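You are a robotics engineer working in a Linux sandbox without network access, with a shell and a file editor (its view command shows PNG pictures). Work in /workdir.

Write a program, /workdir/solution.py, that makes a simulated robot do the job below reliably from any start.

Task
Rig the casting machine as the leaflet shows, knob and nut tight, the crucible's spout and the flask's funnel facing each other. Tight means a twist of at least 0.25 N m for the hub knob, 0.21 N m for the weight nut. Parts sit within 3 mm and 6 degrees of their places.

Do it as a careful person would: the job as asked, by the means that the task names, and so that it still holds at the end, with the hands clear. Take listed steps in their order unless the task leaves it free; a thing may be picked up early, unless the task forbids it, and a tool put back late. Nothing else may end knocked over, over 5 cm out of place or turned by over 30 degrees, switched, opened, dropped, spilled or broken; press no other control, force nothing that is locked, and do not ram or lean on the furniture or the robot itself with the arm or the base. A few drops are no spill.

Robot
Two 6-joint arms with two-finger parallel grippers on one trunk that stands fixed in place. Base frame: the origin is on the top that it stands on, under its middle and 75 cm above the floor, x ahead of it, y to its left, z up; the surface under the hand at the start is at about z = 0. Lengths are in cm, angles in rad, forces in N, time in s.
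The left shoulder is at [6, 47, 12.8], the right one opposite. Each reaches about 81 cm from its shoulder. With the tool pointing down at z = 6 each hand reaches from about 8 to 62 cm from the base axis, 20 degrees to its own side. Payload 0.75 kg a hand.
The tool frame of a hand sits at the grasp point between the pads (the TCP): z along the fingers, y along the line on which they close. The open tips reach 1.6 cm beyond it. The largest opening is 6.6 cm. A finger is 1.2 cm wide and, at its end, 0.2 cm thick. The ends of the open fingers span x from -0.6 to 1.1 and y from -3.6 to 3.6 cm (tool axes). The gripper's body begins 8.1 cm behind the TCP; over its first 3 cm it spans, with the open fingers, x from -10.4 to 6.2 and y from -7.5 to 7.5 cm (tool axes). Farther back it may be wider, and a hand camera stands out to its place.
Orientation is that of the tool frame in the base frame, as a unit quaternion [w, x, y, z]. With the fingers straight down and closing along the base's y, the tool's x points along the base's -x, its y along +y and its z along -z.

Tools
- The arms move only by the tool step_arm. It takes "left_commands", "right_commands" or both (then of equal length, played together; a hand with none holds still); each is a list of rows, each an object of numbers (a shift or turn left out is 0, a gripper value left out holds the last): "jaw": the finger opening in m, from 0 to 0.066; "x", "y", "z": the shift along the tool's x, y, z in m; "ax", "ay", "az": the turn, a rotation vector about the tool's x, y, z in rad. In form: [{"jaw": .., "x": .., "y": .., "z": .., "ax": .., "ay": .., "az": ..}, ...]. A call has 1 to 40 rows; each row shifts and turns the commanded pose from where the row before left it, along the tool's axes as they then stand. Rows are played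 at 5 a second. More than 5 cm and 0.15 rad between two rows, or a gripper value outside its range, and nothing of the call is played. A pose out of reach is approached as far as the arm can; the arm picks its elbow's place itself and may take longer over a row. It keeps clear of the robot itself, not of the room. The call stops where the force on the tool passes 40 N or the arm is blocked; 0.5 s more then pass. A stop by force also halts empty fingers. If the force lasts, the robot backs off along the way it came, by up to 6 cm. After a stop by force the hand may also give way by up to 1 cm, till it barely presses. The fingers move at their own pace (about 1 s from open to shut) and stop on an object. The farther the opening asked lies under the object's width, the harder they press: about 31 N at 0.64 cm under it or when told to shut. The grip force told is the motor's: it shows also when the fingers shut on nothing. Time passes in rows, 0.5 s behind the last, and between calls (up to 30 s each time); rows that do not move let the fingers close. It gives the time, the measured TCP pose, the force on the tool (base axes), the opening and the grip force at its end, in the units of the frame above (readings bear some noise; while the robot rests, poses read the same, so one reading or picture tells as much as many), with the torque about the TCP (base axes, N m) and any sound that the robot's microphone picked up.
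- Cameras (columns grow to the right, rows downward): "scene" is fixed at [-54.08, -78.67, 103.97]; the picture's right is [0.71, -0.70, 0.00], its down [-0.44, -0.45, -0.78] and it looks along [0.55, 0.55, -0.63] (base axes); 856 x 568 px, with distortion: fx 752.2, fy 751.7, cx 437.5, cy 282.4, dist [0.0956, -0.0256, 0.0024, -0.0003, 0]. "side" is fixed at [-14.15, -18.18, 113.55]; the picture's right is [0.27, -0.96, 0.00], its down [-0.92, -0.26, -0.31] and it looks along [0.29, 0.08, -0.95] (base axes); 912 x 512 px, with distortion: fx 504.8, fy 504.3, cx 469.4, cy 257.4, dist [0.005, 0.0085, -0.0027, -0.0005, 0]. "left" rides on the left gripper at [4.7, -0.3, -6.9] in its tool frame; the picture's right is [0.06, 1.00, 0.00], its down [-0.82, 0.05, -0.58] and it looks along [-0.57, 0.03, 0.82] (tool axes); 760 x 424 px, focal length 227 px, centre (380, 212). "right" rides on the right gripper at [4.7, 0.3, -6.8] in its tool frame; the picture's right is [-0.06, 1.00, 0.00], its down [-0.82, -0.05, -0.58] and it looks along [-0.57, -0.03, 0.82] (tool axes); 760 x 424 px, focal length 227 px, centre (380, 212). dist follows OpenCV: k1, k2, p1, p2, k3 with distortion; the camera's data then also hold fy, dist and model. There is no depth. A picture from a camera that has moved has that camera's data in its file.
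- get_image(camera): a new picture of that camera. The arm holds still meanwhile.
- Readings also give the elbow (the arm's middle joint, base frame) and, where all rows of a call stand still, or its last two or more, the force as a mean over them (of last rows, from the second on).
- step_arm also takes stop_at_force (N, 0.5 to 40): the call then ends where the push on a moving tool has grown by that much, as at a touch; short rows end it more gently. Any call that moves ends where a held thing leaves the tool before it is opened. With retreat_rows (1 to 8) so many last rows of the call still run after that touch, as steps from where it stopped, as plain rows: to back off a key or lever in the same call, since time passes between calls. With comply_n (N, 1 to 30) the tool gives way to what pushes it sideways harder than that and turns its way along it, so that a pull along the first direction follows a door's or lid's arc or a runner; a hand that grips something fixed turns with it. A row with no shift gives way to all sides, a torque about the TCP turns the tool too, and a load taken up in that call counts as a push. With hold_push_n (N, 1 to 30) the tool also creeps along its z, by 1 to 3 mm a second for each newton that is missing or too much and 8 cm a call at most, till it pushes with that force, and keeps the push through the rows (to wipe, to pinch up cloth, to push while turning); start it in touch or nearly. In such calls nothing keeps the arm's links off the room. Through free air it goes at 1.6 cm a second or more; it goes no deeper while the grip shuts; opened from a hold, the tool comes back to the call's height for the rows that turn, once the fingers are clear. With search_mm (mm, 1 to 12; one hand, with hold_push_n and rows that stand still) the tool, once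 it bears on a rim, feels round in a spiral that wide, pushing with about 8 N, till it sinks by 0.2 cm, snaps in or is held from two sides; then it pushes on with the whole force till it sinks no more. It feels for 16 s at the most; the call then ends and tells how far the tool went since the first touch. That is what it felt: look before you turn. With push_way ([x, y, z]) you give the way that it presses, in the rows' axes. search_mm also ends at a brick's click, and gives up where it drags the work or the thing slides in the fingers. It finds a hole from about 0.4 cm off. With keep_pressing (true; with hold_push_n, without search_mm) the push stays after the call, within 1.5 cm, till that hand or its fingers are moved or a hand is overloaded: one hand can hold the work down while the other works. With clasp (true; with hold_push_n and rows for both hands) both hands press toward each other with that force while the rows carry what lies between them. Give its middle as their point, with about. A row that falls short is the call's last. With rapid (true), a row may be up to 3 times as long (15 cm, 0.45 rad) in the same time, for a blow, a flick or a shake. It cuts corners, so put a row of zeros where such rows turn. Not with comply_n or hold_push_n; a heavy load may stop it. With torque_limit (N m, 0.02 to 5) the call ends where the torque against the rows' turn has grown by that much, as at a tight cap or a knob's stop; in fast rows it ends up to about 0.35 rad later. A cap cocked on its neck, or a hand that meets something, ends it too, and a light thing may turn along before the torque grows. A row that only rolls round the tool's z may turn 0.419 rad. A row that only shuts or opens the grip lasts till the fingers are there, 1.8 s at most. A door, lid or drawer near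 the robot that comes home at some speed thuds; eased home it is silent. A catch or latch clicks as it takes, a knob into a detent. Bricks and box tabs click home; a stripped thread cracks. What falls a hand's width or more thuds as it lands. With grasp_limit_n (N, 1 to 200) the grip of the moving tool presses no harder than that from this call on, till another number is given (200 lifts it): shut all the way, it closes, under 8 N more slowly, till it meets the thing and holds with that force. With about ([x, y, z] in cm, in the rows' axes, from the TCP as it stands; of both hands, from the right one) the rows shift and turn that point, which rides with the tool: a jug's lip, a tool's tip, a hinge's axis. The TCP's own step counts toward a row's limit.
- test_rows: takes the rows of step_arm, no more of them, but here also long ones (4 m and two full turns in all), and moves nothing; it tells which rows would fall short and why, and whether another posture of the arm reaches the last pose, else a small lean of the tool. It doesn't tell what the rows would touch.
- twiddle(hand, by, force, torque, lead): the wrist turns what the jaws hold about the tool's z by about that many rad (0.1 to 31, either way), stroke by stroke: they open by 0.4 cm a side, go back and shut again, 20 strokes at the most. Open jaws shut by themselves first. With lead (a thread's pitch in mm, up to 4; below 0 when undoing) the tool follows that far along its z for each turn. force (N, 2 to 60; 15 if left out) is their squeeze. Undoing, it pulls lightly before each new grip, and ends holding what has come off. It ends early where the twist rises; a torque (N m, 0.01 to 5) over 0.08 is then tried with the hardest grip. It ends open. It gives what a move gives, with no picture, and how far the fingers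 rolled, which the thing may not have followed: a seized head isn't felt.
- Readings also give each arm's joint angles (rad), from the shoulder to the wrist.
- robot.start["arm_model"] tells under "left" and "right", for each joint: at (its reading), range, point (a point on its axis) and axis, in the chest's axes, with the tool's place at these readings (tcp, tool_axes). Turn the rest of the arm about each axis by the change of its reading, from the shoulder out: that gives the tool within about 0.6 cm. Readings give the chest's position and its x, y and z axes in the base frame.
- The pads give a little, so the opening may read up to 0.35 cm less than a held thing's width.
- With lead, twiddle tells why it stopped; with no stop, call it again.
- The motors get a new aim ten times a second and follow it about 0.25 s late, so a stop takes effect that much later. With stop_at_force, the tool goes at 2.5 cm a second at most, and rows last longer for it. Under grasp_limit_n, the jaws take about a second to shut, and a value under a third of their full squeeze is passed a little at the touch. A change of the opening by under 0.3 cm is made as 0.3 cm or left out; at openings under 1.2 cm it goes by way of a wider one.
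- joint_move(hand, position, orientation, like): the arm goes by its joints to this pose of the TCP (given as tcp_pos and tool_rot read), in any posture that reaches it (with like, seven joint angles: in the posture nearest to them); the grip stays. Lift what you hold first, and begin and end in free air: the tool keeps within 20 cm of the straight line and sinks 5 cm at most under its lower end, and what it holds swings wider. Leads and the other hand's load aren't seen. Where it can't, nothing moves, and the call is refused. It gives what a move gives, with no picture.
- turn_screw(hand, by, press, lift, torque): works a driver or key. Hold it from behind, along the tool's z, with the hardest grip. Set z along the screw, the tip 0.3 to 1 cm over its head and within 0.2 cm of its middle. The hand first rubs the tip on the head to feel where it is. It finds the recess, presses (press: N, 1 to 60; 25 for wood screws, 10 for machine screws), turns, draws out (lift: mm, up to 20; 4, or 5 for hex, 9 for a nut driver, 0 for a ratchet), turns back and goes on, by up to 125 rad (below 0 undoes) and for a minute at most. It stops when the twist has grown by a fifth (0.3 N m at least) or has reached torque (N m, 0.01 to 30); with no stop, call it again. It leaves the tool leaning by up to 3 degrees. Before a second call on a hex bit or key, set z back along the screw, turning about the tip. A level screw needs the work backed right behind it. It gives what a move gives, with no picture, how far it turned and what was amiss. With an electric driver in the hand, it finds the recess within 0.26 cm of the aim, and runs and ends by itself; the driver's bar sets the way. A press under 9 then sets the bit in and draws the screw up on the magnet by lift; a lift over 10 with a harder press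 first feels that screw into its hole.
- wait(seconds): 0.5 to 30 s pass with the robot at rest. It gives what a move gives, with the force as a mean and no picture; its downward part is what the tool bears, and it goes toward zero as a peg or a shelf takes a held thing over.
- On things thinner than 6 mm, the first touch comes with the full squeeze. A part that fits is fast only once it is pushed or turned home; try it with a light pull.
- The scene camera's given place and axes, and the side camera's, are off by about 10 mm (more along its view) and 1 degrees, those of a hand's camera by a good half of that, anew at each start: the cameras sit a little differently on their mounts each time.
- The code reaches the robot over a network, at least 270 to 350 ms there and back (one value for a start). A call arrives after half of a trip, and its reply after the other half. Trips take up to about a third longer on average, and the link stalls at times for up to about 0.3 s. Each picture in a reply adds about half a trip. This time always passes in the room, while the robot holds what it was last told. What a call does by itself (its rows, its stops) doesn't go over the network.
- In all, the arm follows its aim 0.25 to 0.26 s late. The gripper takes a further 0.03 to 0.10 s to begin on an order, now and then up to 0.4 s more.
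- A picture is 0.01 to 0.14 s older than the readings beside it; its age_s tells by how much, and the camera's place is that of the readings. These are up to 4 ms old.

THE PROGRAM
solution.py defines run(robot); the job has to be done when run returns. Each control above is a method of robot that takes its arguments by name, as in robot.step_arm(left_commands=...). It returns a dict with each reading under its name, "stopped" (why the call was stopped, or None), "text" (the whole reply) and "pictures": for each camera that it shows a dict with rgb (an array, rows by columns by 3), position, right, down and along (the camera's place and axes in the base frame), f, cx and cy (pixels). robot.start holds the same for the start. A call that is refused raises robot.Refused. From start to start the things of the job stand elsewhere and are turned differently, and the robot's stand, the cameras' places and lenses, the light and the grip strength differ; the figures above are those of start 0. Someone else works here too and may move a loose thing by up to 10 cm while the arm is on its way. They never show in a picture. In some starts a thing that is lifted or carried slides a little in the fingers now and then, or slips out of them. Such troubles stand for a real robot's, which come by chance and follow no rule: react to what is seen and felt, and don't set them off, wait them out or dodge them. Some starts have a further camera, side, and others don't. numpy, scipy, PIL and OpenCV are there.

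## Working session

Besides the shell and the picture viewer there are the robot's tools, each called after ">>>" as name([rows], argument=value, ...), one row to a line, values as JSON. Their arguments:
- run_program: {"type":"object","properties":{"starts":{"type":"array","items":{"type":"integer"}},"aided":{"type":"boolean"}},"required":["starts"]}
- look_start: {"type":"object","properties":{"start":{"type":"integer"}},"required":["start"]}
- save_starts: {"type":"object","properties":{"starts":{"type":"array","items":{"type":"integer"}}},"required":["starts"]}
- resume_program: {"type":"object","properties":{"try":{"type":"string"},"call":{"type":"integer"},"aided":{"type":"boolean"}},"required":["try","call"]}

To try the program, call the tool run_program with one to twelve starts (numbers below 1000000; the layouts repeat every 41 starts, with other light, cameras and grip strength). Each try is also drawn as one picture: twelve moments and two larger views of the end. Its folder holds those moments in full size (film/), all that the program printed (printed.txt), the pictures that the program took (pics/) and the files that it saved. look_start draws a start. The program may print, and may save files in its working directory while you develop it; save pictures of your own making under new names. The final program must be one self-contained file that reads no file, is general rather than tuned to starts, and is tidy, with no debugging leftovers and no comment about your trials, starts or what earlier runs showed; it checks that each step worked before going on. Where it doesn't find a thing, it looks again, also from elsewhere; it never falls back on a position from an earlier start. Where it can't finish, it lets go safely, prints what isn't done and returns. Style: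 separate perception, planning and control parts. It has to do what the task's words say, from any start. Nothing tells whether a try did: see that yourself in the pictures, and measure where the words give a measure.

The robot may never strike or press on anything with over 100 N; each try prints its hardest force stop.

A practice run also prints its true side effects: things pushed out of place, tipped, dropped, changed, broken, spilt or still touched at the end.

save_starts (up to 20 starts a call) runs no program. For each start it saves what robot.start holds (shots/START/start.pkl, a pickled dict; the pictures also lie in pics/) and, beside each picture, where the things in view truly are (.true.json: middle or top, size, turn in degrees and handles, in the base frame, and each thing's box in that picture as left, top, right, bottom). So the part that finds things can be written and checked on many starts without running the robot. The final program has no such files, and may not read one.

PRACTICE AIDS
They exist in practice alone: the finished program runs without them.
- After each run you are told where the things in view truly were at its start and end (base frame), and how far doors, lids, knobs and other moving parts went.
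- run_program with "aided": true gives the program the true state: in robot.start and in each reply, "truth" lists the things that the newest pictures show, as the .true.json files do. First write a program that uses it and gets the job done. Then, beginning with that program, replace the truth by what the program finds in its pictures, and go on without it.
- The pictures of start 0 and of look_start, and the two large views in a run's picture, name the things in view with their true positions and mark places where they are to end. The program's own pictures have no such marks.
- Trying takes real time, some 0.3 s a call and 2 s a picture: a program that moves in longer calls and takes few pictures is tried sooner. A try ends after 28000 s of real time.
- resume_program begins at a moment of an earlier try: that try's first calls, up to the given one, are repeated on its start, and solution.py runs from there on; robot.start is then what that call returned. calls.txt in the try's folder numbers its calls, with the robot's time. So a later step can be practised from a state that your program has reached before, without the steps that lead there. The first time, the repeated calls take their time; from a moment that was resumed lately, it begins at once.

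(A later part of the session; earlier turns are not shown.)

```bash
cd /workdir && cat src/a_head.py src/b1_shape.py src/b2_kinematics.py src/c_models.py
```

```text
"""Rigs the centrifugal casting machine as its leaflet shows.

Lengths are in cm, angles in rad unless a name says otherwise; a pose is a 4 x 4 matrix.
"""
import collections
import contextlib
import copy
import functools
import itertools

import cv2
import numpy as np
from scipy.spatial import ConvexHull, cKDTree
from scipy.spatial.transform import Rotation

cv2.setNumThreads(1)


# ======================================================================================
# Geometry
# ======================================================================================

X, Y, Z = np.eye(3)
FINGERS_DOWN = np.diag([-1.0, 1.0, -1.0])


def unit(v):
    v = np.asarray(v, float)
    return v / np.maximum(np.linalg.norm(v, axis=-1, keepdims=True), 1e-12)


def wrap(angle):
    return (angle + np.pi) % (2 * np.pi) - np.pi


def turn(rotvec):
    return cv2.Rodrigues(np.asarray(rotvec, float))[0]


def rotvec_of(matrix):
    return Rotation.from_matrix(matrix[:3, :3]).as_rotvec()


def pose(position=(0, 0, 0), rotation=None):
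    out = np.eye(4)
    out[:3, 3] = position
    if rotation is not None:
        out[:3, :3] = rotation
    return out


def inverse(t):
    return pose(-t[:3, :3].T @ t[:3, 3], t[:3, :3].T)


def apply(t, points):
    return np.asarray(points, float) @ t[:3, :3].T + t[:3, 3]


def shifted(t, shift):
    return pose(t[:3, 3] + shift, t[:3, :3])


def nudged(t, change):
    """A pose shifted, and turned about its own origin, by six numbers in the outer axes."""
    return pose(t[:3, 3] + change[:3], turn(change[3:]) @ t[:3, :3])


def carried(lever):
    """The matrix that turns a body's nudge into the nudge of a point at the lever's end."""
    return np.block([[np.eye(3), np.cross(np.eye(3), lever).T], [np.zeros((3, 3)), np.eye(3)]])


def difference(a, b):
    return np.r_[a[:3, 3] - b[:3, 3], rotvec_of(a[:3, :3] @ b[:3, :3].T)]


def swing(a, b):
    """The least rotation that takes direction a to direction b, as a rotation vector."""
    axis = np.cross(unit(a), unit(b))
    angle = np.arctan2(np.linalg.norm(axis), unit(a) @ unit(b))
    if np.linalg.norm(axis) < 1e-9:
        axis = np.cross(a, X if abs(unit(a)[0]) < 0.9 else Y)
    return unit(axis) * angle


def angle_between(a, b):
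    return float(np.linalg.norm(swing(a, b)))


def heading(v):
    return float(np.arctan2(v[1], v[0]))


def tilt(t):
    return angle_between(t[:3, 2], Z)


def tool_pose(position, yaw, lean=(0, 0, 0)):
    """Fingers down, turned by yaw about the vertical and then leaned by a rotation vector."""
    return pose(position, turn(lean) @ turn(yaw * Z) @ FINGERS_DOWN)


def yaw_and_lean(tool):
    lean = swing(-Z, tool[:3, 2])
    return heading(turn(-lean) @ -tool[:3, 0]), lean


class Shape:
    """A rigid body: convex solids with hollows, and the edges that a camera may see of it."""

    SIDES = 24

    def __init__(self, spacing=0.1):
        self.spacing = spacing
        self.solids, self.hulls, self.cones = [], [], []
        self.points, self.tangents = np.zeros((0, 3)), np.zeros((0, 3))

    def line(self, a, b):
        a, b = np.array(a, float), np.array(b, float)
        count = max(2, int(round(np.linalg.norm(b - a) / self.spacing)))
        self.add_edge(a + np.outer((np.arange(count) + 0.5) / count, b - a), np.tile(unit(b - a), (count, 1)))

    def loop(self, corners):
        for a, b in zip(corners, np.roll(corners, -1, axis=0)):
            self.line(a, b)

    def box_edges(self, near, far):
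        self.loop(near)
        self.loop(far)
        for a, b in zip(near, far):
            self.line(a, b)

    def circle(self, radius, z, frame=np.eye(4)):
        count = max(16, int(2 * np.pi * radius / self.spacing))
        a = np.arange(count) * 2 * np.pi / count
        self.add_edge(apply(frame, np.c_[radius * np.cos(a), radius * np.sin(a), np.full(count, z)]),
                      np.c_[-np.sin(a), np.cos(a), np.zeros(count)] @ frame[:3, :3].T)

    def add_edge(self, points, tangents):
        self.points, self.tangents = np.vstack([self.points, points]), np.vstack([self.tangents, tangents])

    def turned(self, profile, frame=np.eye(4), outer=False):
        """The corners of a polyhedron that stands for a turned profile of (radius, z)."""
        a = np.arange(self.SIDES) * 2 * np.pi / self.SIDES
        grow = 1 / np.cos(np.pi / self.SIDES) if outer else 1
        return apply(frame, np.vstack([np.c_[grow * r * np.cos(a), grow * r * np.sin(a), np.full(a.size, z)]
                                       for r, z in profile]))

    def lathe(self, profile, frame=np.eye(4), rims=(), limbs=(), hollows=()):
        """A turned solid; rims and limbs number the profile's corners and sides that show as edges."""
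        self.solid(self.turned(profile, frame), hollows)
        for i in rims:
            self.circle(*profile[i], frame)
        self.cones += [(frame, profile[i], profile[i + 1]) for i in limbs]

    def bore(self, radius, z0, z1, frame=np.eye(4)):
        return self.turned([(radius, z0 - 0.01), (radius, z1 + 0.01)], frame, outer=True)

    def block(self, low, high, hollows=()):
        """A box; gives its bottom corners and its top corners."""
        foot = np.array([[low[0], low[1]], [high[0], low[1]], [high[0], high[1]], [low[0], high[1]]], float)
        bottom, top = np.c_[foot, np.full(4, low[2])], np.c_[foot, np.full(4, high[2])]
        self.solid(np.vstack([bottom, top]), hollows)
        return bottom, top

    def solid(self, corners, hollows=()):
        middle = (corners.min(axis=0) + corners.max(axis=0)) / 2
        radius = np.linalg.norm(corners - middle, axis=1).max()
        self.solids.append((middle, radius, self.faces(corners), [self.faces(h) for h in hollows]))
        self.hulls.append(corners)

    @staticmethod
    def faces(corners):
        return np.unique(ConvexHull(corners).equations.round(5), axis=0).astype(np.float32)

    def ball(self):
        """The middle and the radius of a ball around the whole body."""
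        corners = np.vstack(self.hulls + [self.points])
        middle = (corners.min(axis=0) + corners.max(axis=0)) / 2
        return middle, np.linalg.norm(corners - middle, axis=1).max()

    def skin(self):
        """Points all over the outside of the solids, about 0.4 cm apart."""
        points = []
        for corners in self.hulls:
            for a, b, c in corners[ConvexHull(corners).simplices]:
                count = int(max(np.linalg.norm(b - a), np.linalg.norm(c - a), np.linalg.norm(c - b)) / 0.3) + 1
                u, v = np.array(np.triu_indices(count + 1)) / count
                points.append(a + np.outer(u, b - a) + np.outer(1 - v, c - a))
        points = np.vstack(points)
        return points[np.unique(np.round(points / 0.4), axis=0, return_index=True)[1]]

    def clearance(self, poses, points):
        """For each of an array of poses, how far the body stays from the points and from the table."""
        gaps = np.full(len(poses), 5.0)
        for (middle, radius, faces, _), corners in zip(self.solids, self.hulls):
            gaps = np.minimum(gaps, (poses[:, 2, :3] @ corners.T).min(axis=1) + poses[:, 2, 3])
            for i, near in enumerate(points.query_ball_point(poses[:, :3, :3] @ middle + poses[:, :3, 3], radius + 2)):
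                if near:
                    local = (points.data[near] - poses[i, :3, 3]) @ poses[i, :3, :3]
                    gaps[i] = min(gaps[i], (local @ faces[:, :3].T + faces[:, 3]).max(axis=1).min())
        return gaps

    def lowest(self, rotation):
        """The height of the lowest point over the origin when the body is so turned."""
        return min((corners @ rotation[2]).min() for corners in self.hulls)

    def edges(self, eye):
        """Points on the edges and on the limbs as seen from eye, with their directions."""
        points, tangents = [self.points], [self.tangents]
        for frame, (r0, z0), (r1, z1) in self.cones:
            e = apply(inverse(frame), eye)
            ratio = (r0 + (r1 - r0) * (e[2] - z0) / (z1 - z0)) / max(np.hypot(e[0], e[1]), 1e-6)
            if abs(ratio) < 1:
                count = max(2, int(abs(z1 - z0) / self.spacing))
                for a in heading(e) + np.array([-1, 1]) * np.arccos(ratio):
                    p, q = apply(frame, [[r * np.cos(a), r * np.sin(a), z] for r, z in ((r0, z0), (r1, z1))])
                    points.append(p + np.outer((np.arange(count) + 0.5) / count, q - p))
                    tangents.append(np.tile(unit(q - p), (count, 1)))
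        return np.vstack(points), np.vstack(tangents)

    def hides(self, eye, points, least=0.04):
        """Which of the points this body hides from eye (all in the body's own frame)."""
        rays = (points - eye).astype(np.float32)
        length = np.linalg.norm(rays, axis=1)
        hidden = np.zeros(len(points), bool)
        for middle, radius, faces, hollows in self.solids:
            to = middle - eye
            along = np.clip(rays @ to / length, 0, length)
            near = np.flatnonzero(~hidden & (to @ to - 2 * along * (rays @ to) / length + along ** 2 < radius ** 2))
            if near.size:
                enter, leave = self.span(faces, eye, rays[near], 0.0, 1.0)
                inside = np.maximum(leave - enter, 0)
                for hollow in hollows:
                    a, b = self.span(hollow, eye, rays[near], enter, leave)
                    inside -= np.maximum(b - a, 0)
                hidden[near] = inside * length[near] > least
        return hidden

    @staticmethod
    def span(faces, eye, rays, enter, leave):
        rate = rays @ faces[:, :3].T
        rate[np.abs(rate) < 1e-9] = 1e-9
        at = -(faces[:, :3] @ eye.astype(np.float32) + faces[:, 3]) / rate
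        return (np.maximum(np.where(rate < 0, at, -np.inf).max(axis=1), enter),
                np.minimum(np.where(rate > 0, at, np.inf).min(axis=1), leave))


class Kinematics:
    """One arm's chain of six turning joints, from the model that the robot gives."""

    JOINTS = [0, 1, 3, 4, 5, 6]
    STRETCH, FOLD, SWING, BEND, ROLL = 59.6, 17.0, (-1.0, 1.333), (0.3, 2.12), 2.93

    def __init__(self, start, side):
        model = start["arm_model"][side]
        chest = pose(start["chest position"], np.array(start["chest axes"]).T)
        self.rest = np.array(model["at"])[self.JOINTS]
        self.points = apply(chest, np.array(model["point"])[self.JOINTS])
        self.axes = unit(np.array(model["axis"])[self.JOINTS] @ chest[:3, :3].T)
        self.tool = chest @ pose(model["tcp"], Rotation.from_matrix(np.array(model["tool_axes"]).T).as_matrix())
        self.shoulder = self.points[1]
        self.upper, self.fore, self.hand = np.linalg.norm(np.diff([*self.points[[1, 2, 4]], self.tool[:3, 3]], axis=0), axis=1)

    def corrected(self, errors):
        """This chain with six offsets of its joints, a shift and a lean of its foot, and a misplaced tool."""
        foot = nudged(pose(self.shoulder), np.r_[errors[6:11], 0]) @ pose(-self.shoulder)
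        true = copy.copy(self)
        true.rest, true.points, true.axes = self.rest - errors[:6], apply(foot, self.points), self.axes @ foot[:3, :3].T
        true.tool = foot @ self.tool @ nudged(np.eye(4), errors[11:])
        true.shoulder = true.points[1]
        return true

    def forward(self, q):
        """The tool's pose and the Jacobian at joint angles q."""
        t = np.eye(4)
        axes, points = [], []
        for axis, point, change in zip(self.axes, self.points, q - self.rest):
            axes.append(t[:3, :3] @ axis)
            points.append(apply(t, point))
            r = turn(axis * change)
            t = t @ pose(point - r @ point, r)
        t = t @ self.tool
        return t, np.vstack([np.cross(axes, t[:3, 3] - np.array(points)).T, np.array(axes).T])

    def solve(self, goal, q):
        """Joint angles for a tool pose, starting from the nearby posture q."""
        q = np.array(q, float)
        for _ in range(25):
            t, jacobian = self.forward(q)
            error = np.r_[goal[:3, 3] - t[:3, 3], rotvec_of(goal[:3, :3] @ t[:3, :3].T)]
            if np.abs(error).max() < 1e-5:
                break
            q += np.clip(np.linalg.solve(jacobian.T @ jacobian + 1e-6 * np.eye(6), jacobian.T @ error), -0.2, 0.2)
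        return q

    def wrist(self, tools):
        return tools[..., :3, 3] - self.hand * tools[..., :3, 2]

    def bearing(self, tool):
        return heading(self.wrist(tool) - self.shoulder)

    @property
    def fences(self):
        """The normals of the two upright planes through the shoulder past which the arm would meet the robot's body."""
        inward = unit(np.cross(self.axes[0], self.points[4] - self.shoulder))
        return np.array([way * turn(self.axes[0] * (limit - self.rest[0])) @ inward for way, limit in zip((1, -1), self.SWING)])

    def wrist_angles(self, tools):
        """How far the hand is bent from the forearm, and how far it is rolled, for an array of poses."""
        to = self.wrist(tools) - self.shoulder
        span, out = np.linalg.norm(to, axis=-1), np.hypot(to[..., 0], to[..., 1])
        cosine = (span ** 2 + self.fore ** 2 - self.upper ** 2) / (2 * span * self.fore)
        slope = np.arctan2(out, to[..., 2]) + np.arccos(np.clip(cosine, -1, 1))
        forearm = unit(to * [1, 1, 0]) * np.sin(slope)[..., None] + Z * np.cos(slope)[..., None]
        x, y, z = np.moveaxis(np.einsum("...i,...ij->...j", forearm, tools[..., :3, :3]), -1, 0)
        return np.arccos(np.clip(z, -1, 1)), np.arctan2(-y, -x)

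    def leeway(self, tools):
        """How far each pose lies inside the arm's reach; a tenth of a radian at the wrist counts as 1 cm."""
        to, (bend, roll) = self.wrist(tools) - self.shoulder, self.wrist_angles(tools)
        return np.min([self.STRETCH - np.linalg.norm(to, axis=-1), np.hypot(to[..., 0], to[..., 1]) - self.FOLD,
                       (to @ self.fences.T).min(axis=-1), 10 * (bend - self.BEND[0]), 10 * (self.BEND[1] - bend),
                       10 * (self.ROLL - abs(roll))], axis=0)

    def roll(self, tool):
        """How far the tool is turned about the vertical from the arm's own plane."""
        wrist_roll = self.wrist_angles(tool)[1]
        return wrist_roll + wrap(yaw_and_lean(tool)[0] - self.bearing(tool) - wrist_roll)

    def path(self, start, goal, step, step_angle):
        """Poses along the straight line, with the wrist rolling the way that its range allows."""
        lean0, lean1 = yaw_and_lean(start)[1], yaw_and_lean(goal)[1]
        roll0, roll1 = self.roll(start), self.roll(goal)
        swept = abs(roll1 - roll0 + wrap(self.bearing(goal) - self.bearing(start))) + np.linalg.norm(lean1 - lean0)
        count = int(max(1, np.ceil(np.linalg.norm(goal[:3, 3] - start[:3, 3]) / step), np.ceil(swept / step_angle)))
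        poses = []
        for s in np.arange(1, count + 1) / count:
            position, lean = (1 - s) * start[:3, 3] + s * goal[:3, 3], (1 - s) * lean0 + s * lean1
            bearing = self.bearing(tool_pose(position, 0, lean))
            poses.append(tool_pose(position, bearing + (1 - s) * roll0 + s * roll1, lean))
        return poses


# ======================================================================================
# What the things look like
#
# Each body's origin is the middle of its underside. The machine's x axis runs from the
# spindle toward the flask, and every part's x axis lies that way once it is mounted.
# ======================================================================================

HUB_TOP, SPINDLE_TOP = 6.2, 9.6
SOCKET, SOCKET_TOP = np.array([5.19, -3.65]), 3.55
BAR_THICKNESS, BAR_BALANCE, DRIVE_PIN = 1.2, 3.0, -2.5
STUD, STUD_TOP = -11.5, 6.8
CARRIAGE_AT, CRADLE_AT, PLATE_AT, PIN_SPREAD = 7.2, 14.2, 17.3, 1.4
CARD_SLOPE, CARD_HEIGHT = 3.0, 27.0
FLASK_END, PAD = 2.745, 0.35
THREAD = 0.15 / (2 * np.pi)
ALONG_X = turn(Y * np.pi / 2)


def base_shape():
    s = Shape(0.2)
    s.lathe([(7.6, 0), (7.6, 0.58)], rims=(0, 1))
    s.lathe([(5.04, 0.58), (4.86, 4.0), (4.5, 4.7), (3.8, 5.0)], limbs=(0,))
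    s.lathe([(3.18, 5.0), (3.18, HUB_TOP - 0.13), (3.05, HUB_TOP)], rims=(1,))
    s.lathe([(0.49, HUB_TOP), (0.49, SPINDLE_TOP - 0.1), (0.39, SPINDLE_TOP)], rims=(2,), limbs=(0,))
    s.lathe([(0.27, HUB_TOP), (0.27, 7.0)], pose([DRIVE_PIN, 0, 0]), rims=(0,), limbs=(0,))
    socket = pose([*SOCKET, 0])
    s.lathe([(0.9, 0.58), (0.9, SOCKET_TOP)], socket, rims=(1,), limbs=(0,), hollows=[s.bore(0.475, 1, SOCKET_TOP, socket)])
    s.circle(0.475, SOCKET_TOP, socket)
    for angle in np.radians([-90, -135, 135, 45]):
        s.circle(0.42, 0.78, pose([6.5 * np.cos(angle), 6.5 * np.sin(angle), 0]))
    return s


def bar_shape():
    s, t, drive = Shape(0.2), BAR_THICKNESS, pose([DRIVE_PIN, 0, 0])
    _, top = s.block((-14.2, -1.81, 0), (PLATE_AT + 0.5, 1.81, t), [s.bore(0.51, 0, t), s.bore(0.31, 0, t, drive)])
    for i in (0, 2, 3):
        s.line(top[i], top[(i + 1) % 4])
    s.circle(0.51, t)
    s.circle(0.31, t, drive)
    bottom, top = s.block((PLATE_AT - 0.03, -2.68, t), (PLATE_AT + 0.48, 2.68, 7.37))
    s.loop(top)
    for a, b in zip(bottom, top):
        s.line(a, b)
    s.lathe([(0.39, t), (0.39, STUD_TOP - 0.08), (0.31, STUD_TOP)], pose([STUD, 0, 0]), rims=(0, 2), limbs=(0,))
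    for x in np.add.outer([CARRIAGE_AT, CRADLE_AT], [-PIN_SPREAD, PIN_SPREAD]).flat:
        s.lathe([(0.285, t), (0.285, t + 0.8)], pose([x, 0, 0]), rims=(0,), limbs=(0,))
    return s


def ring_shape(profile, hole, rims, limbs=(0,), boss=None):
    s, height = Shape(), profile[-1][1]
    s.lathe(profile, rims=rims, limbs=limbs, hollows=[s.bore(hole, 0, height)])
    s.circle(hole, height)
    if boss:
        s.lathe([(boss, 0), (boss, profile[0][1])], rims=(0,), limbs=(0,), hollows=[s.bore(hole, 0, height)])
    return s


def washer_shape():
    return ring_shape([(1.49, 0), (1.49, 0.78), (1.47, 0.8)], 0.57, rims=(2,), limbs=())


def weight_shape():
    return ring_shape([(2.28, 0.05), (2.28, 1.3), (2.24, 1.38)], 0.49, rims=(0, 2))


def knob_shape():
    return ring_shape([(2.0, 0.85), (2.0, 2.05), (1.86, 2.2)], 0.68, rims=(0, 1, 2), boss=1.15)


def nut_shape():
    return ring_shape([(1.48, 0.52), (1.48, 1.55), (1.45, 1.6)], 0.44, rims=(0, 2), boss=0.88)


def carriage_shape():
    s, holes = Shape(), [pose([x, 0, 0]) for x in (-PIN_SPREAD, PIN_SPREAD)]
    bottom, top = s.block((-2.4, -2.4, 0), (2.4, 2.4, 0.9), [s.bore(0.35, 0, 0.9, hole) for hole in holes])
    s.box_edges(bottom, top)
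    for hole in holes:
        s.circle(0.35, 0.9, hole)
    s.lathe([(2.22, 0.9), (2.22, 1.77), (2.19, 1.8)], rims=(1,), limbs=(0,), hollows=[s.bore(1.8, 0.9, 1.8)])
    s.circle(1.8, 1.8)
    return s


def cradle_shape():
    s, holes = Shape(), [pose([x, 0, 0]) for x in (-PIN_SPREAD, PIN_SPREAD)]
    s.block((-2.4, -2.6, 0), (2.4, 2.6, 0.9), [s.bore(0.355, 0, 0.9, hole) for hole in holes])
    for hole in holes:
        s.circle(0.355, 0.9, hole)
    section = np.array([(-2.6, 0), (-2.6, 2.7), (-0.82, 0.9), (0.82, 0.9), (2.6, 2.7), (2.6, 0)])
    for way in (-1, 1):
        s.solid(np.array([(x, way * y, z) for x in (-2.4, 2.4) for y, z in ((0.82, 0.9), (2.6, 0.9), (2.6, 2.7))]))
    s.box_edges(np.c_[np.full(6, -2.4), section], np.c_[np.full(6, 2.4), section])
    return s


def flask_shape():
    s = Shape()
    s.lathe([(2.49, -FLASK_END), (2.49, FLASK_END)], pose(rotation=ALONG_X), rims=(0, 1), limbs=(0,))
    return s


def crucible_shape():
    s = Shape()
    well = [s.turned([(1.28, 0.68), (2.04, 3.71)], outer=True)]
    s.lathe([(1.57, 0), (1.9, 2.5)], rims=(0,), limbs=(0,), hollows=well)
    s.lathe([(1.9, 2.5), (2.43, 3.67), (2.35, 3.7)], rims=(1,), hollows=well)
    s.circle(2.03, 3.7)
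    s.circle(1.28, 0.68)
    s.lathe([(0.69, 2.3), (0.69, 3.82)], pose([0, 0, 2.82], ALONG_X), rims=(1,), limbs=(0,))
    return s


def rod_shape():
    s = Shape()
    s.lathe([(0.7, 7.7), (0.7, 9.82), (0.55, 10)], rims=(0, 1), limbs=(0,))
    s.lathe([(0.4, 0.1), (0.4, 7.7)], rims=(0,), limbs=(0,))
    s.lathe([(0.3, 0), (0.4, 0.1)])
    return s


def finger_edges(gap):
    """The fingers' sharp outline, in the tool's frame."""
    s = Shape()
    for way in (-1, 1):
        front, back, outer, heel, shin = ([x, way * (gap / 2 + y), z] for x, y, z in (
            (0.865, 0, 1.6), (-0.105, 0, 1.6), (0.865, 0.13, 1.6), (-2.66, 0.72, -5.4), (1.78, 2.225, -3.0)))
        s.line(front, back)
        s.line(back, heel)
        s.line(outer, shin)
    return s


@functools.lru_cache(maxsize=8)
def finger_solids(gap):
    """The fingers, a little enlarged, as far as they block the hand camera's view."""
    blade = [(0.95, -0.06, 1.68), (-0.19, -0.06, 1.68), (0.95, 0.2, 1.68), (-0.19, 0.2, 1.68),
             (-2.76, 0.62, -5.4), (2.3, 0.5, -5.4), (2.4, 3.4, -5.4), (-2.76, 3.4, -5.4)]
    root = [(x, y, z) for y in (0.55, 3.4) for x, z in ((0.4, -3), (1.9, -3.2), (2.5, -3.8), (2.8, -4.6), (2.8, -9),
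                                                        (-2.8, -9), (-2.8, -5.5))]
    s = Shape()
    for way in (-1, 1):
        for corners in (blade, root):
            s.solid((np.array(corners) + [0, gap / 2, 0]) * [1, way, 1])
    return s


def finger_sweep(width, gap):
    """The room that the fingers take as they open from width to gap."""
    s = Shape()
    for way in (-1, 1):
        s.solid(np.array([(x, way * y, z) for back, front, thick, z in ((-0.15, 0.92, 0.2, 1.6), (-1.85, 1.9, 2.3, -3))
                          for x in (back, front) for y in (width / 2, gap / 2 + thick)]))
        s.block((-3.3, way * (width / 2), -8), (2.7, way * (gap / 2 + 2.5), -3))
    return s


def hand_shape():
    """The gripper behind its fingers: rail, camera, the bracket opposite to it, and wrist."""
    s = Shape()
    s.block((-3, -7.5, -11), (2.8, 7.5, -7.9))
    s.block((2, -1.3, -10), (6.5, 1.3, -6.8))
    s.block((-10.6, -3, -16), (-2, 3, -10))
    s.block((-3.5, -3.5, -24), (3.5, 3.5, -11))
    return s


HAND = hand_shape()
SEEN, BARE, WOOD, RED, GREEN, BLUE, YELLOW, GREY, PALE, DARK = 1 << np.arange(10, dtype=np.uint16)


class Kind:
    """A sort of thing.

    colour is the flag that most of it shows, patch the length and width that it covers at the height
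    level when it stands on the table, and period the turn about its z after which it looks the same.
    """

    def __init__(self, name, shape, colour, patch, level, period=2 * np.pi, count=1):
        self.name, self.shape, self.colour, self.patch, self.level = name, shape, colour, patch, level
        self.period, self.count = period, count
        self.core = shape.hulls[0].mean(axis=0)


BASE = Kind("base", base_shape(), GREEN, (13, 13), 0.6)
BAR = Kind("casting arm", bar_shape(), GREY, (30, 3.5), 1.5)
WASHER = Kind("washer", washer_shape(), PALE, (2.6, 2.6), 1.2, period=0)
KNOB = Kind("hub knob", knob_shape(), DARK, (3.6, 3.6), 2.0, period=0)
WEIGHT = Kind("weight", weight_shape(), RED, (4, 4), 1.4, period=0, count=3)
NUT = Kind("weight nut", nut_shape(), YELLOW, (2.6, 2.6), 1.6, period=0)
CARRIAGE = Kind("carriage", carriage_shape(), BLUE, (4.6, 4.6), 1.2, period=np.pi)
CRADLE = Kind("cradle", cradle_shape(), DARK, (4.8, 4.8), 1.4, period=np.pi)
FLASK = Kind("flask", flask_shape(), GREY, (5, 5), 2.8, period=np.pi)
CRUCIBLE = Kind("crucible", crucible_shape(), GREY, (4.2, 4.2), 3.0)
ROD = Kind("stop rod", rod_shape(), YELLOW, (1.4, 1.4), 9.8, period=0)
PARTS = BAR, WEIGHT, CARRIAGE, ROD, NUT, CRUCIBLE, CRADLE, KNOB, FLASK, WASHER
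```

```bash
cd /workdir && cat src/d_view.py src/e_scene.py
```

```text
# ======================================================================================
# Perception: pictures, and bodies fitted to their edges
# ======================================================================================

class View:
    """A hand camera's picture, and the pose that the camera is believed to have had."""

    DIRECTIONS = 8

    def __init__(self, picture, camera):
        self.rgb = np.ascontiguousarray(picture["rgb"])
        self.f, self.centre = picture["f"], np.array([picture["cx"], picture["cy"]]) - 0.5
        self.size = np.array(self.rgb.shape[1::-1])
        self.tone = cv2.GaussianBlur((self.rgb.astype(np.float32) ** 2).astype(np.uint16), (0, 0), 0.6)
        self.camera = camera
        self.blockers = []

    def project(self, local):
        return self.centre + self.f * local[..., :2] / np.maximum(local[..., 2:], 1e-3)

    def pixel(self, points):
        return self.project(apply(inverse(self.camera), points))

    def inside(self, pixels, margin=2):
        return np.all((pixels >= margin) & (pixels <= self.size - 1 - margin), axis=-1)

    def rays(self, pixels):
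        pixels = np.asarray(pixels, float)
        local = np.concatenate([(pixels - self.centre) / self.f, np.ones(pixels.shape[:-1] + (1,))], axis=-1)
        return local @ self.camera[:3, :3].T

    def on_level(self, pixels, z):
        rays = self.rays(pixels)
        return self.camera[:3, 3] + rays * (z - self.camera[2, 3]) / np.minimum(rays[..., 2:], -1e-3)

    def depth(self, point):
        return (point - self.camera[:3, 3]) @ self.camera[:3, 2]

    def light(self, pixels):
        """The linear light, from 0 to 1, at an array of pixels."""
        pixels = pixels.astype(np.float32)
        tone = cv2.remap(self.tone, pixels[..., 0], pixels[..., 1], cv2.INTER_LINEAR, borderMode=cv2.BORDER_REPLICATE)
        return tone * np.float32(255 ** -2)

    def ridges(self):
        """For each of some directions, how clearly an edge runs across it at each pixel (0 to 255)."""
        tone = self.tone * np.float32(255 ** -2)
        mean = np.full(3, 1 / 3, np.float32)
        across, down = (cv2.Sobel(tone, -1, dx, 1 - dx, scale=1 / 8) / (tone @ mean + 0.01)[..., None] for dx in (1, 0))
        layers = []
        for angle in np.arange(self.DIRECTIONS) * np.pi / self.DIRECTIONS:
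            c, s = np.float32(np.cos(angle)), np.float32(np.sin(angle))
            power, stray = ((change * change) @ (9 * mean) - 8 * (change @ mean) ** 2
                            for change in (c * across + s * down, c * down - s * across))
            clear = power / (power + 2 * stray + 0.2 ** 2)
            layers.append(cv2.dilate((255 * clear).astype(np.uint8), np.ones((2, 2))))
        return np.array(layers)

    def silhouette(self, bodies, grow=0):
        """Which pixels the bodies (shape, pose) cover."""
        mask = np.zeros(self.size[::-1], np.uint8)
        for shape, where in bodies:
            for corners in shape.hulls:
                seen = apply(inverse(self.camera) @ where, corners)
                if (seen[:, 2] > 0.3).sum() > 2:
                    pixels = np.clip(self.project(seen[seen[:, 2] > 0.3]), -9000, 9000)
                    cv2.fillConvexPoly(mask, cv2.convexHull(np.round(pixels).astype(np.int32)), 1)
        return cv2.dilate(mask, np.ones((2 * grow + 1,) * 2)) > 0

    def look_up(self, image, points):
        """An image's values where the points show, and zero for those outside the picture."""
        seen = apply(inverse(self.camera), points)
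        pixels = np.round(self.project(seen))
        shown = self.inside(pixels, 0) & (seen[..., 2] > 1)
        column, row = np.moveaxis(np.where(shown[..., None], pixels, 0).astype(int), -1, 0)
        return image[row, column] * shown

    def riders(self):
        """The bodies that ride with the camera and block its view."""
        return [(shape, self.camera @ local) for shape, local in self.blockers]

    def hidden(self, points, others=(), least=0.04):
        """Which points lie behind one of the other (shape, pose), or behind what rides with the camera."""
        hidden, eye = np.zeros(len(points), bool), self.camera[:3, 3]
        ways = unit(points - eye)
        for shape, where in self.riders() + list(others):
            to, radius = where[:3, :3] @ shape.ball[0] + where[:3, 3] - eye, shape.ball[1]
            near = np.flatnonzero(~hidden & (to @ to - np.maximum(ways @ to, 0) ** 2 < radius ** 2))
            if near.size:
                back = inverse(where)
                hidden[near] = shape.hides(apply(back, eye), apply(back, points[near]), least)
        return hidden

    def outline(self, shape, where, others=(), pitch=2.0):
        """The visible edge points of a body and their directions, in its own frame, about pitch pixels apart."""
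        local = inverse(self.camera) @ where
        points, tangents = shape.edges(inverse(local)[:3, 3])
        seen = apply(local, points)
        pixels = self.project(seen)
        stride = np.linalg.norm(self.project(seen + shape.spacing * tangents @ local[:3, :3].T) - pixels, axis=1)
        count = np.floor(np.cumsum(np.minimum(stride / pitch, 1)))
        keep = (np.diff(count, prepend=-1) > 0) & (seen[:, 2] > 1) & self.inside(pixels)
        points, tangents = points[keep], tangents[keep]
        keep = ~self.hidden(apply(where, points), [(shape, where)] + list(others))
        return points[keep], tangents[keep]

    def normals(self, where, points, tangents):
        """The pixels of a body's edge points, and the edges' normals there."""
        pixels = self.pixel(apply(where, points))
        along = unit(self.pixel(apply(where, points + 0.01 * tangents)) - pixels)
        return pixels, np.c_[-along[:, 1], along[:, 0]]

    def crossings(self, pixels, normals, reach, count=3):
        """The strongest edges along each normal: their offsets in pixels and their strengths."""
        offsets = np.arange(-reach - 1.5, reach + 1.6, 0.5)
        line = pixels[:, None] + offsets[None, :, None] * normals[:, None]
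        side = np.c_[normals[:, 1], -normals[:, 0]][:, None]
        tone = sum(self.light(line + s * side) for s in (-1, 0, 1)) / 3
        change = tone[:, 2:] - tone[:, :-2]
        grey = change.mean(axis=2)
        slope = np.sqrt(grey ** 2 + 3 * ((change - grey[..., None]) ** 2).sum(axis=2))
        before, at, after = slope[:, :-2], slope[:, 1:-1], slope[:, 2:]
        strength = np.where((at >= before) & (at > after), at, 0) / (2 * tone[:, 2:-2].mean(axis=2) + 0.02)
        place = offsets[2:-2] + 0.25 * (before - after) / np.minimum(before - 2 * at + after, -1e-6)
        best = np.argsort(-strength, axis=1)[:, :count]
        return np.take_along_axis(place, best, 1), np.take_along_axis(strength, best, 1)


class Match:
    """A body's outline in one picture, and the edges that lie within reach pixels of it."""

    FEWEST = 12

    def __init__(self, view, shape, where, others, reach):
        self.view = view
        self.points, tangents = view.outline(shape, where, others)
        self.count = len(self.points)
        if self:
            self.pixels, self.normals = view.normals(where, self.points, tangents)
            self.offsets, strengths = view.crossings(self.pixels, self.normals, reach)
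            self.merits = (strengths ** 2 / (strengths ** 2 + 0.06 ** 2)
                           * np.sqrt(strengths / (strengths.max(axis=1, keepdims=True) + 1e-6)))

    def __bool__(self):
        return self.count >= self.FEWEST

    def gaps(self, where, width):
        """How far each outline point lies from its likeliest edge, and how much that edge counts."""
        moved = np.sum((self.view.pixel(apply(where, self.points)) - self.pixels) * self.normals, axis=1)
        gaps = self.offsets - moved[:, None]
        merits = self.merits / (1 + (gaps / width) ** 2) ** 2
        pick = np.arange(self.count), np.argmax(merits, axis=1)
        return gaps[pick], merits[pick]

    def support(self, where):
        """The share of the outline that lies on an edge."""
        return float(self.gaps(where, 1.2)[1].mean())

    def equations(self, where, width):
        """The normal equations for nudging the body onto the edges."""
        gaps, weights = self.gaps(where, width)
        view, levers = self.view, self.points @ where[:3, :3].T
        seen = apply(inverse(view.camera), levers + where[:3, 3])
        slopes = view.f / seen[:, 2:] * np.c_[self.normals, -np.sum(self.normals * seen[:, :2], axis=1) / seen[:, 2]]
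        slopes = slopes @ view.camera[:3, :3].T
        jacobian = np.c_[slopes, np.cross(levers, slopes)]
        weighted = jacobian.T * (weights / width ** 2)
        return weighted @ jacobian, weighted @ gaps


class Fit:
    """A body's pose as found in pictures.

    support is the share of its visible outline that lies on an edge, count the number of outline
    points, spread the covariance of a nudge to the pose, and cover the share that has the right colour.
    """

    def __init__(self, where, support=0.0, count=0, spread=np.eye(6)):
        self.pose, self.support, self.count, self.spread = where, support, count, spread
        self.cover = 0.0


def evidence(fit):
    """How many more of a fit's outline points lie on an edge than would by chance."""
    return (fit.support - 0.35) * fit.count


def narrowing(reach):
    return np.geomspace(reach * 0.8, max(0.3 * reach, 0.7), 4)


def fit_edges(views, shape, guess, sigma, others=(), reaches=(6, 3, 2), prior=None, about=None):
    """Refines a body's pose until its outline lies on the pictures' edges.

    sigma holds the standard errors of the prior pose (the guess, if none is given): three shifts
    of the point about (its origin, if none is given) and three turns.
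    """
    where, prior = guess, guess if prior is None else prior
    lever = carried(np.zeros(3) if about is None else about - prior[:3, 3])
    pull = lever.T @ np.diag(1 / np.asarray(sigma, float) ** 2) @ lever
    for reach in reaches:
        matches = list(filter(None, (Match(view, shape, where, others, reach) for view in views)))
        if not matches:
            return Fit(guess)
        for width in narrowing(reach):
            information, push = map(sum, zip(*(match.equations(where, width) for match in matches)))
            where = nudged(where, np.linalg.solve(information + pull, push + pull @ difference(prior, where)))
    counts = [match.count for match in matches]
    return Fit(where, np.average([match.support(where) for match in matches], weights=counts), sum(counts),
               np.linalg.inv(information + pull))


def slide(views, shape, guess, shifts, others=(), least=0):
    """Tries a body at many shifts; gives the pose whose outline meets the most edges, and that share.

    An outline of under least points counts as that long.
    """
    total, count = np.zeros(len(shifts)), 0
    for view in views:
        points, tangents = view.outline(shape, guess, others, pitch=4.0)
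        thin = slice(None, None, len(points) // 120 + 1)
        pixels, normals = view.normals(guess, points[thin], tangents[thin])
        seen = apply(inverse(view.camera) @ guess, points[thin]).astype(np.float32)
        moves = (shifts @ view.camera[:3, :3]).astype(np.float32)
        scale = np.float32(view.f) / np.maximum(seen[:, 2:] + moves[:, 2], 1)
        column, row = (np.clip((seen[:, i, None] + moves[:, i]) * scale + np.float32(view.centre[i] + 1), 0,
                               view.size[i] - 1).astype(np.int32) for i in (0, 1))
        layer = np.round(np.arctan2(normals[:, 1], normals[:, 0]) * view.DIRECTIONS / np.pi).astype(np.int32)
        index = ((layer % view.DIRECTIONS)[:, None] * int(view.size[1]) + row) * int(view.size[0]) + column
        total += view.ridges.ravel().take(index).sum(axis=0)
        count += len(pixels)
    best = np.argmax(total)
    return shifted(guess, shifts[best]), total[best] / 255 / max(count, least, Match.FEWEST)


def lattice(reach, pitch, axes=np.eye(3)):
    """Shifts of up to reach along each of three axes."""
    steps = [np.arange(-(r // p), r // p + 0.5) * p for r, p in np.broadcast(reach, np.ones(3) * pitch)]
    return np.stack(np.meshgrid(*steps), axis=-1).reshape(-1, 3) @ axes.T


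class Eye:
    """Where an arm's fingers and camera truly are at given joint readings; learnt from the pictures."""

    SIGMA = np.r_[[0.02] * 3, [0.05] * 3, [0.6] * 3, [0.006] * 2, 0.1, 0.1, 0.25, [0.005] * 3]

    def __init__(self, model, mount):
        self.model, self.kin, self.mount = model, model, mount
        self.errors = np.zeros(self.SIGMA.size)
        self.table_tint = None

    def find_mount(self, pictures, gap):
        """Finds the camera's place on the hand from the outline of the fingers."""
        blend = np.sqrt(np.mean([picture["rgb"].astype(np.float32) ** 2 for picture in pictures], axis=0))
        view, fingers = View(dict(pictures[0], rgb=blend), self.mount), finger_edges(gap)
        shifts = lattice((1.5, 1.5, 0), 0.05, self.mount[:3, :3])
        guesses = [slide([view], fingers, pose(depth * self.mount[:3, 2]), shifts)[0] for depth in np.linspace(-1.5, 1.5, 11)]
        fit = max((fit_edges([view], fingers, guess, [0.5] * 3 + [0.01] * 3, reaches=(8, 6, 3, 2), prior=np.eye(4))
                   for guess in guesses), key=lambda found: found.support)
        self.mount = inverse(fit.pose) @ self.mount
        return fit

    def find_table_tint(self, shots):
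        """Notes how the table top looks to this camera: it is what most of the pictures show."""
        tints = np.vstack([shot.tint()[shot.table_pixels()][::20] for shot in shots])
        tint = np.median(tints, axis=0)
        for reach in (0.2, 0.1, 0.06):
            tint = np.median(tints[np.linalg.norm(tints[:, 1:] - tint[1:], axis=1) < reach], axis=0)
        self.table_tint = tint

    def camera(self, q):
        return self.kin.forward(q)[0] @ self.mount

    def jacobian(self, q):
        camera = self.camera(q)
        return np.column_stack([difference(self.model.corrected(self.errors + step).forward(q)[0] @ self.mount, camera)
                                for step in 1e-4 * np.eye(self.errors.size)]) / 1e-4

    def prior(self):
        return self.SIGMA, -self.errors

    def nudge(self, change):
        self.errors = self.errors + change
        self.kin = self.model.corrected(self.errors)


class Shot(View):
    """A view whose camera may stand a little off from where the arm's readings put it."""

    def __init__(self, picture, eye, q, gap):
        super().__init__(picture, eye.camera(q))
        self.eye, self.q, self.sigma = eye, q, np.array([0.07] * 3 + [0.003] * 3)
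        self.blockers = [(finger_solids(gap), inverse(eye.mount))]

    @property
    def tool(self):
        return self.camera @ inverse(self.eye.mount)

    def from_tool(self):
        """This shot with the tool's frame for the outer one."""
        view = copy.copy(self)
        view.camera = self.eye.mount
        return view

    def tint(self):
        """Each pixel's brightness, and its red and its blue against its green, as logarithms."""
        red, green, blue = np.moveaxis(np.log(cv2.GaussianBlur(self.rgb, (0, 0), 0.8) + np.float32(4)), 2, 0)
        return np.dstack([(red + green + blue) / 3, red - green, blue - green])

    def unblocked(self):
        return ~self.silhouette(self.riders(), 3)

    def table_pixels(self):
        spots = self.on_level(np.dstack(np.meshgrid(*map(np.arange, self.size))), 0)
        return self.unblocked() & (abs(spots[..., 0] - 30) < 25) & (abs(spots[..., 1]) < 45)

    def colours(self):
        """Each pixel's colours as flags, judged against the table top; none where the hand is in the way."""
        light, red, blue = np.moveaxis(self.tint() - self.eye.table_tint.astype(np.float32), 2, 0)
        hue, glare = 1.75 * red + blue, self.rgb[..., 0] > 240
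        grey = (red > -0.36) & (red < -0.09) & (blue > 0.06) & (blue < 0.38)
        tests = {SEEN: True, BARE: (abs(hue) < 0.09) & (blue > -0.13) & (blue < 0.065),
                 WOOD: (hue < -0.09) & (blue > -0.4) & np.where(glare, blue < 0.08, (red > -0.2) & (blue < -0.02)),
                 RED: red > 0.3, GREEN: (red < -0.36) & (blue < 0.25), BLUE: (red < -0.25) & (blue > 0.4),
                 YELLOW: np.where(glare & (red < -0.12), blue < 0.05, (blue < -0.4) & (red < 0.3)),
                 GREY: (red > -0.36) & (blue - red > 0.11) & (abs(blue + red) < 0.15),
                 PALE: grey & (light > -0.25), DARK: grey & (light < 0.1)}
        return (sum(np.uint16(flag) * test for flag, test in tests.items()) * self.unblocked()).astype(np.uint16)

    def prior(self):
        return self.sigma, difference(self.eye.camera(self.q), self.camera)

    def nudge(self, change):
        self.camera = nudged(self.camera, change)


def adjust(shots, things, eyes, reaches, rest=()):
    """Nudges cameras, things and the eyes' errors together until all outlines lie on the pictures' edges."""
    blocks = list(shots) + list(things) + list(eyes)
    ends = np.cumsum([block.prior()[0].size for block in blocks])
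    slot = {block: np.arange(end - block.prior()[0].size, end) for block, end in zip(blocks, ends)}
    for reach in reaches:
        bodies = {thing: (thing.shape, thing.pose) for thing in list(things) + list(rest)}
        matches = [(thing, Match(shot, *bodies[thing], [bodies[b] for b in bodies if b is not thing], reach))
                   for shot in shots for thing in things if thing.may_show_in(shot)]
        slopes = {shot: shot.eye.jacobian(shot.q) for shot in shots if shot.eye in slot}
        for width in narrowing(reach):
            information, push = np.zeros((ends[-1], ends[-1])), np.zeros(ends[-1])

            def add(index, jacobian, weight, drive):
                information[np.ix_(index, index)] += jacobian.T @ weight @ jacobian
                push[index] += jacobian.T @ drive

            for block in blocks:
                sigma, strain = block.prior()
                index, jacobian = slot[block], np.eye(sigma.size)
                if block in slopes:
                    index, jacobian = np.r_[index, slot[block.eye]], np.c_[jacobian, -slopes[block]]
                add(index, jacobian, np.diag(sigma ** -2.0), strain / sigma ** 2)
            for thing, match in matches:
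                if match:
                    jacobian = np.c_[np.eye(6), -carried(thing.pose[:3, 3] - match.view.camera[:3, 3])]
                    add(np.r_[slot[thing], slot[match.view]], jacobian, *match.equations(thing.pose, width))
            change = np.linalg.solve(information, push)
            for block in blocks:
                block.nudge(change[slot[block]])
    return [(thing, match) for thing, match in matches if match]


class Thing:
    """One body in the room: its pose, and what is expected of that pose."""

    def __init__(self, kind, where):
        self.kind, self.shape, self.pose = kind, kind.shape, where
        lean = 0.3 if tilt(where) > 0.005 else 0.005
        self.ends_known = kind is not FLASK
        self.expected, self.sigma = where, np.array([3, 3, 3, lean, lean, 0.3])

    @property
    def body(self):
        return self.shape, self.pose

    @property
    def core(self):
        return apply(self.pose, self.kind.core)

    @property
    def middle(self):
        return apply(self.pose, self.shape.ball[0])

    def may_show_in(self, view):
        depth, radius = view.depth(self.middle), self.shape.ball[1]
        return (depth > -radius / 2 and np.linalg.norm(self.middle - view.camera[:3, 3]) < 45 + radius
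                and view.inside(view.pixel(self.middle), -view.f * radius / max(depth, 1)))

    def expect(self, *sigma):
        self.expected, self.sigma = self.pose, np.array(sigma, float)

    def prior(self):
        return self.sigma, difference(self.expected, self.pose)

    def nudge(self, change):
        self.pose = nudged(self.pose, change)
```

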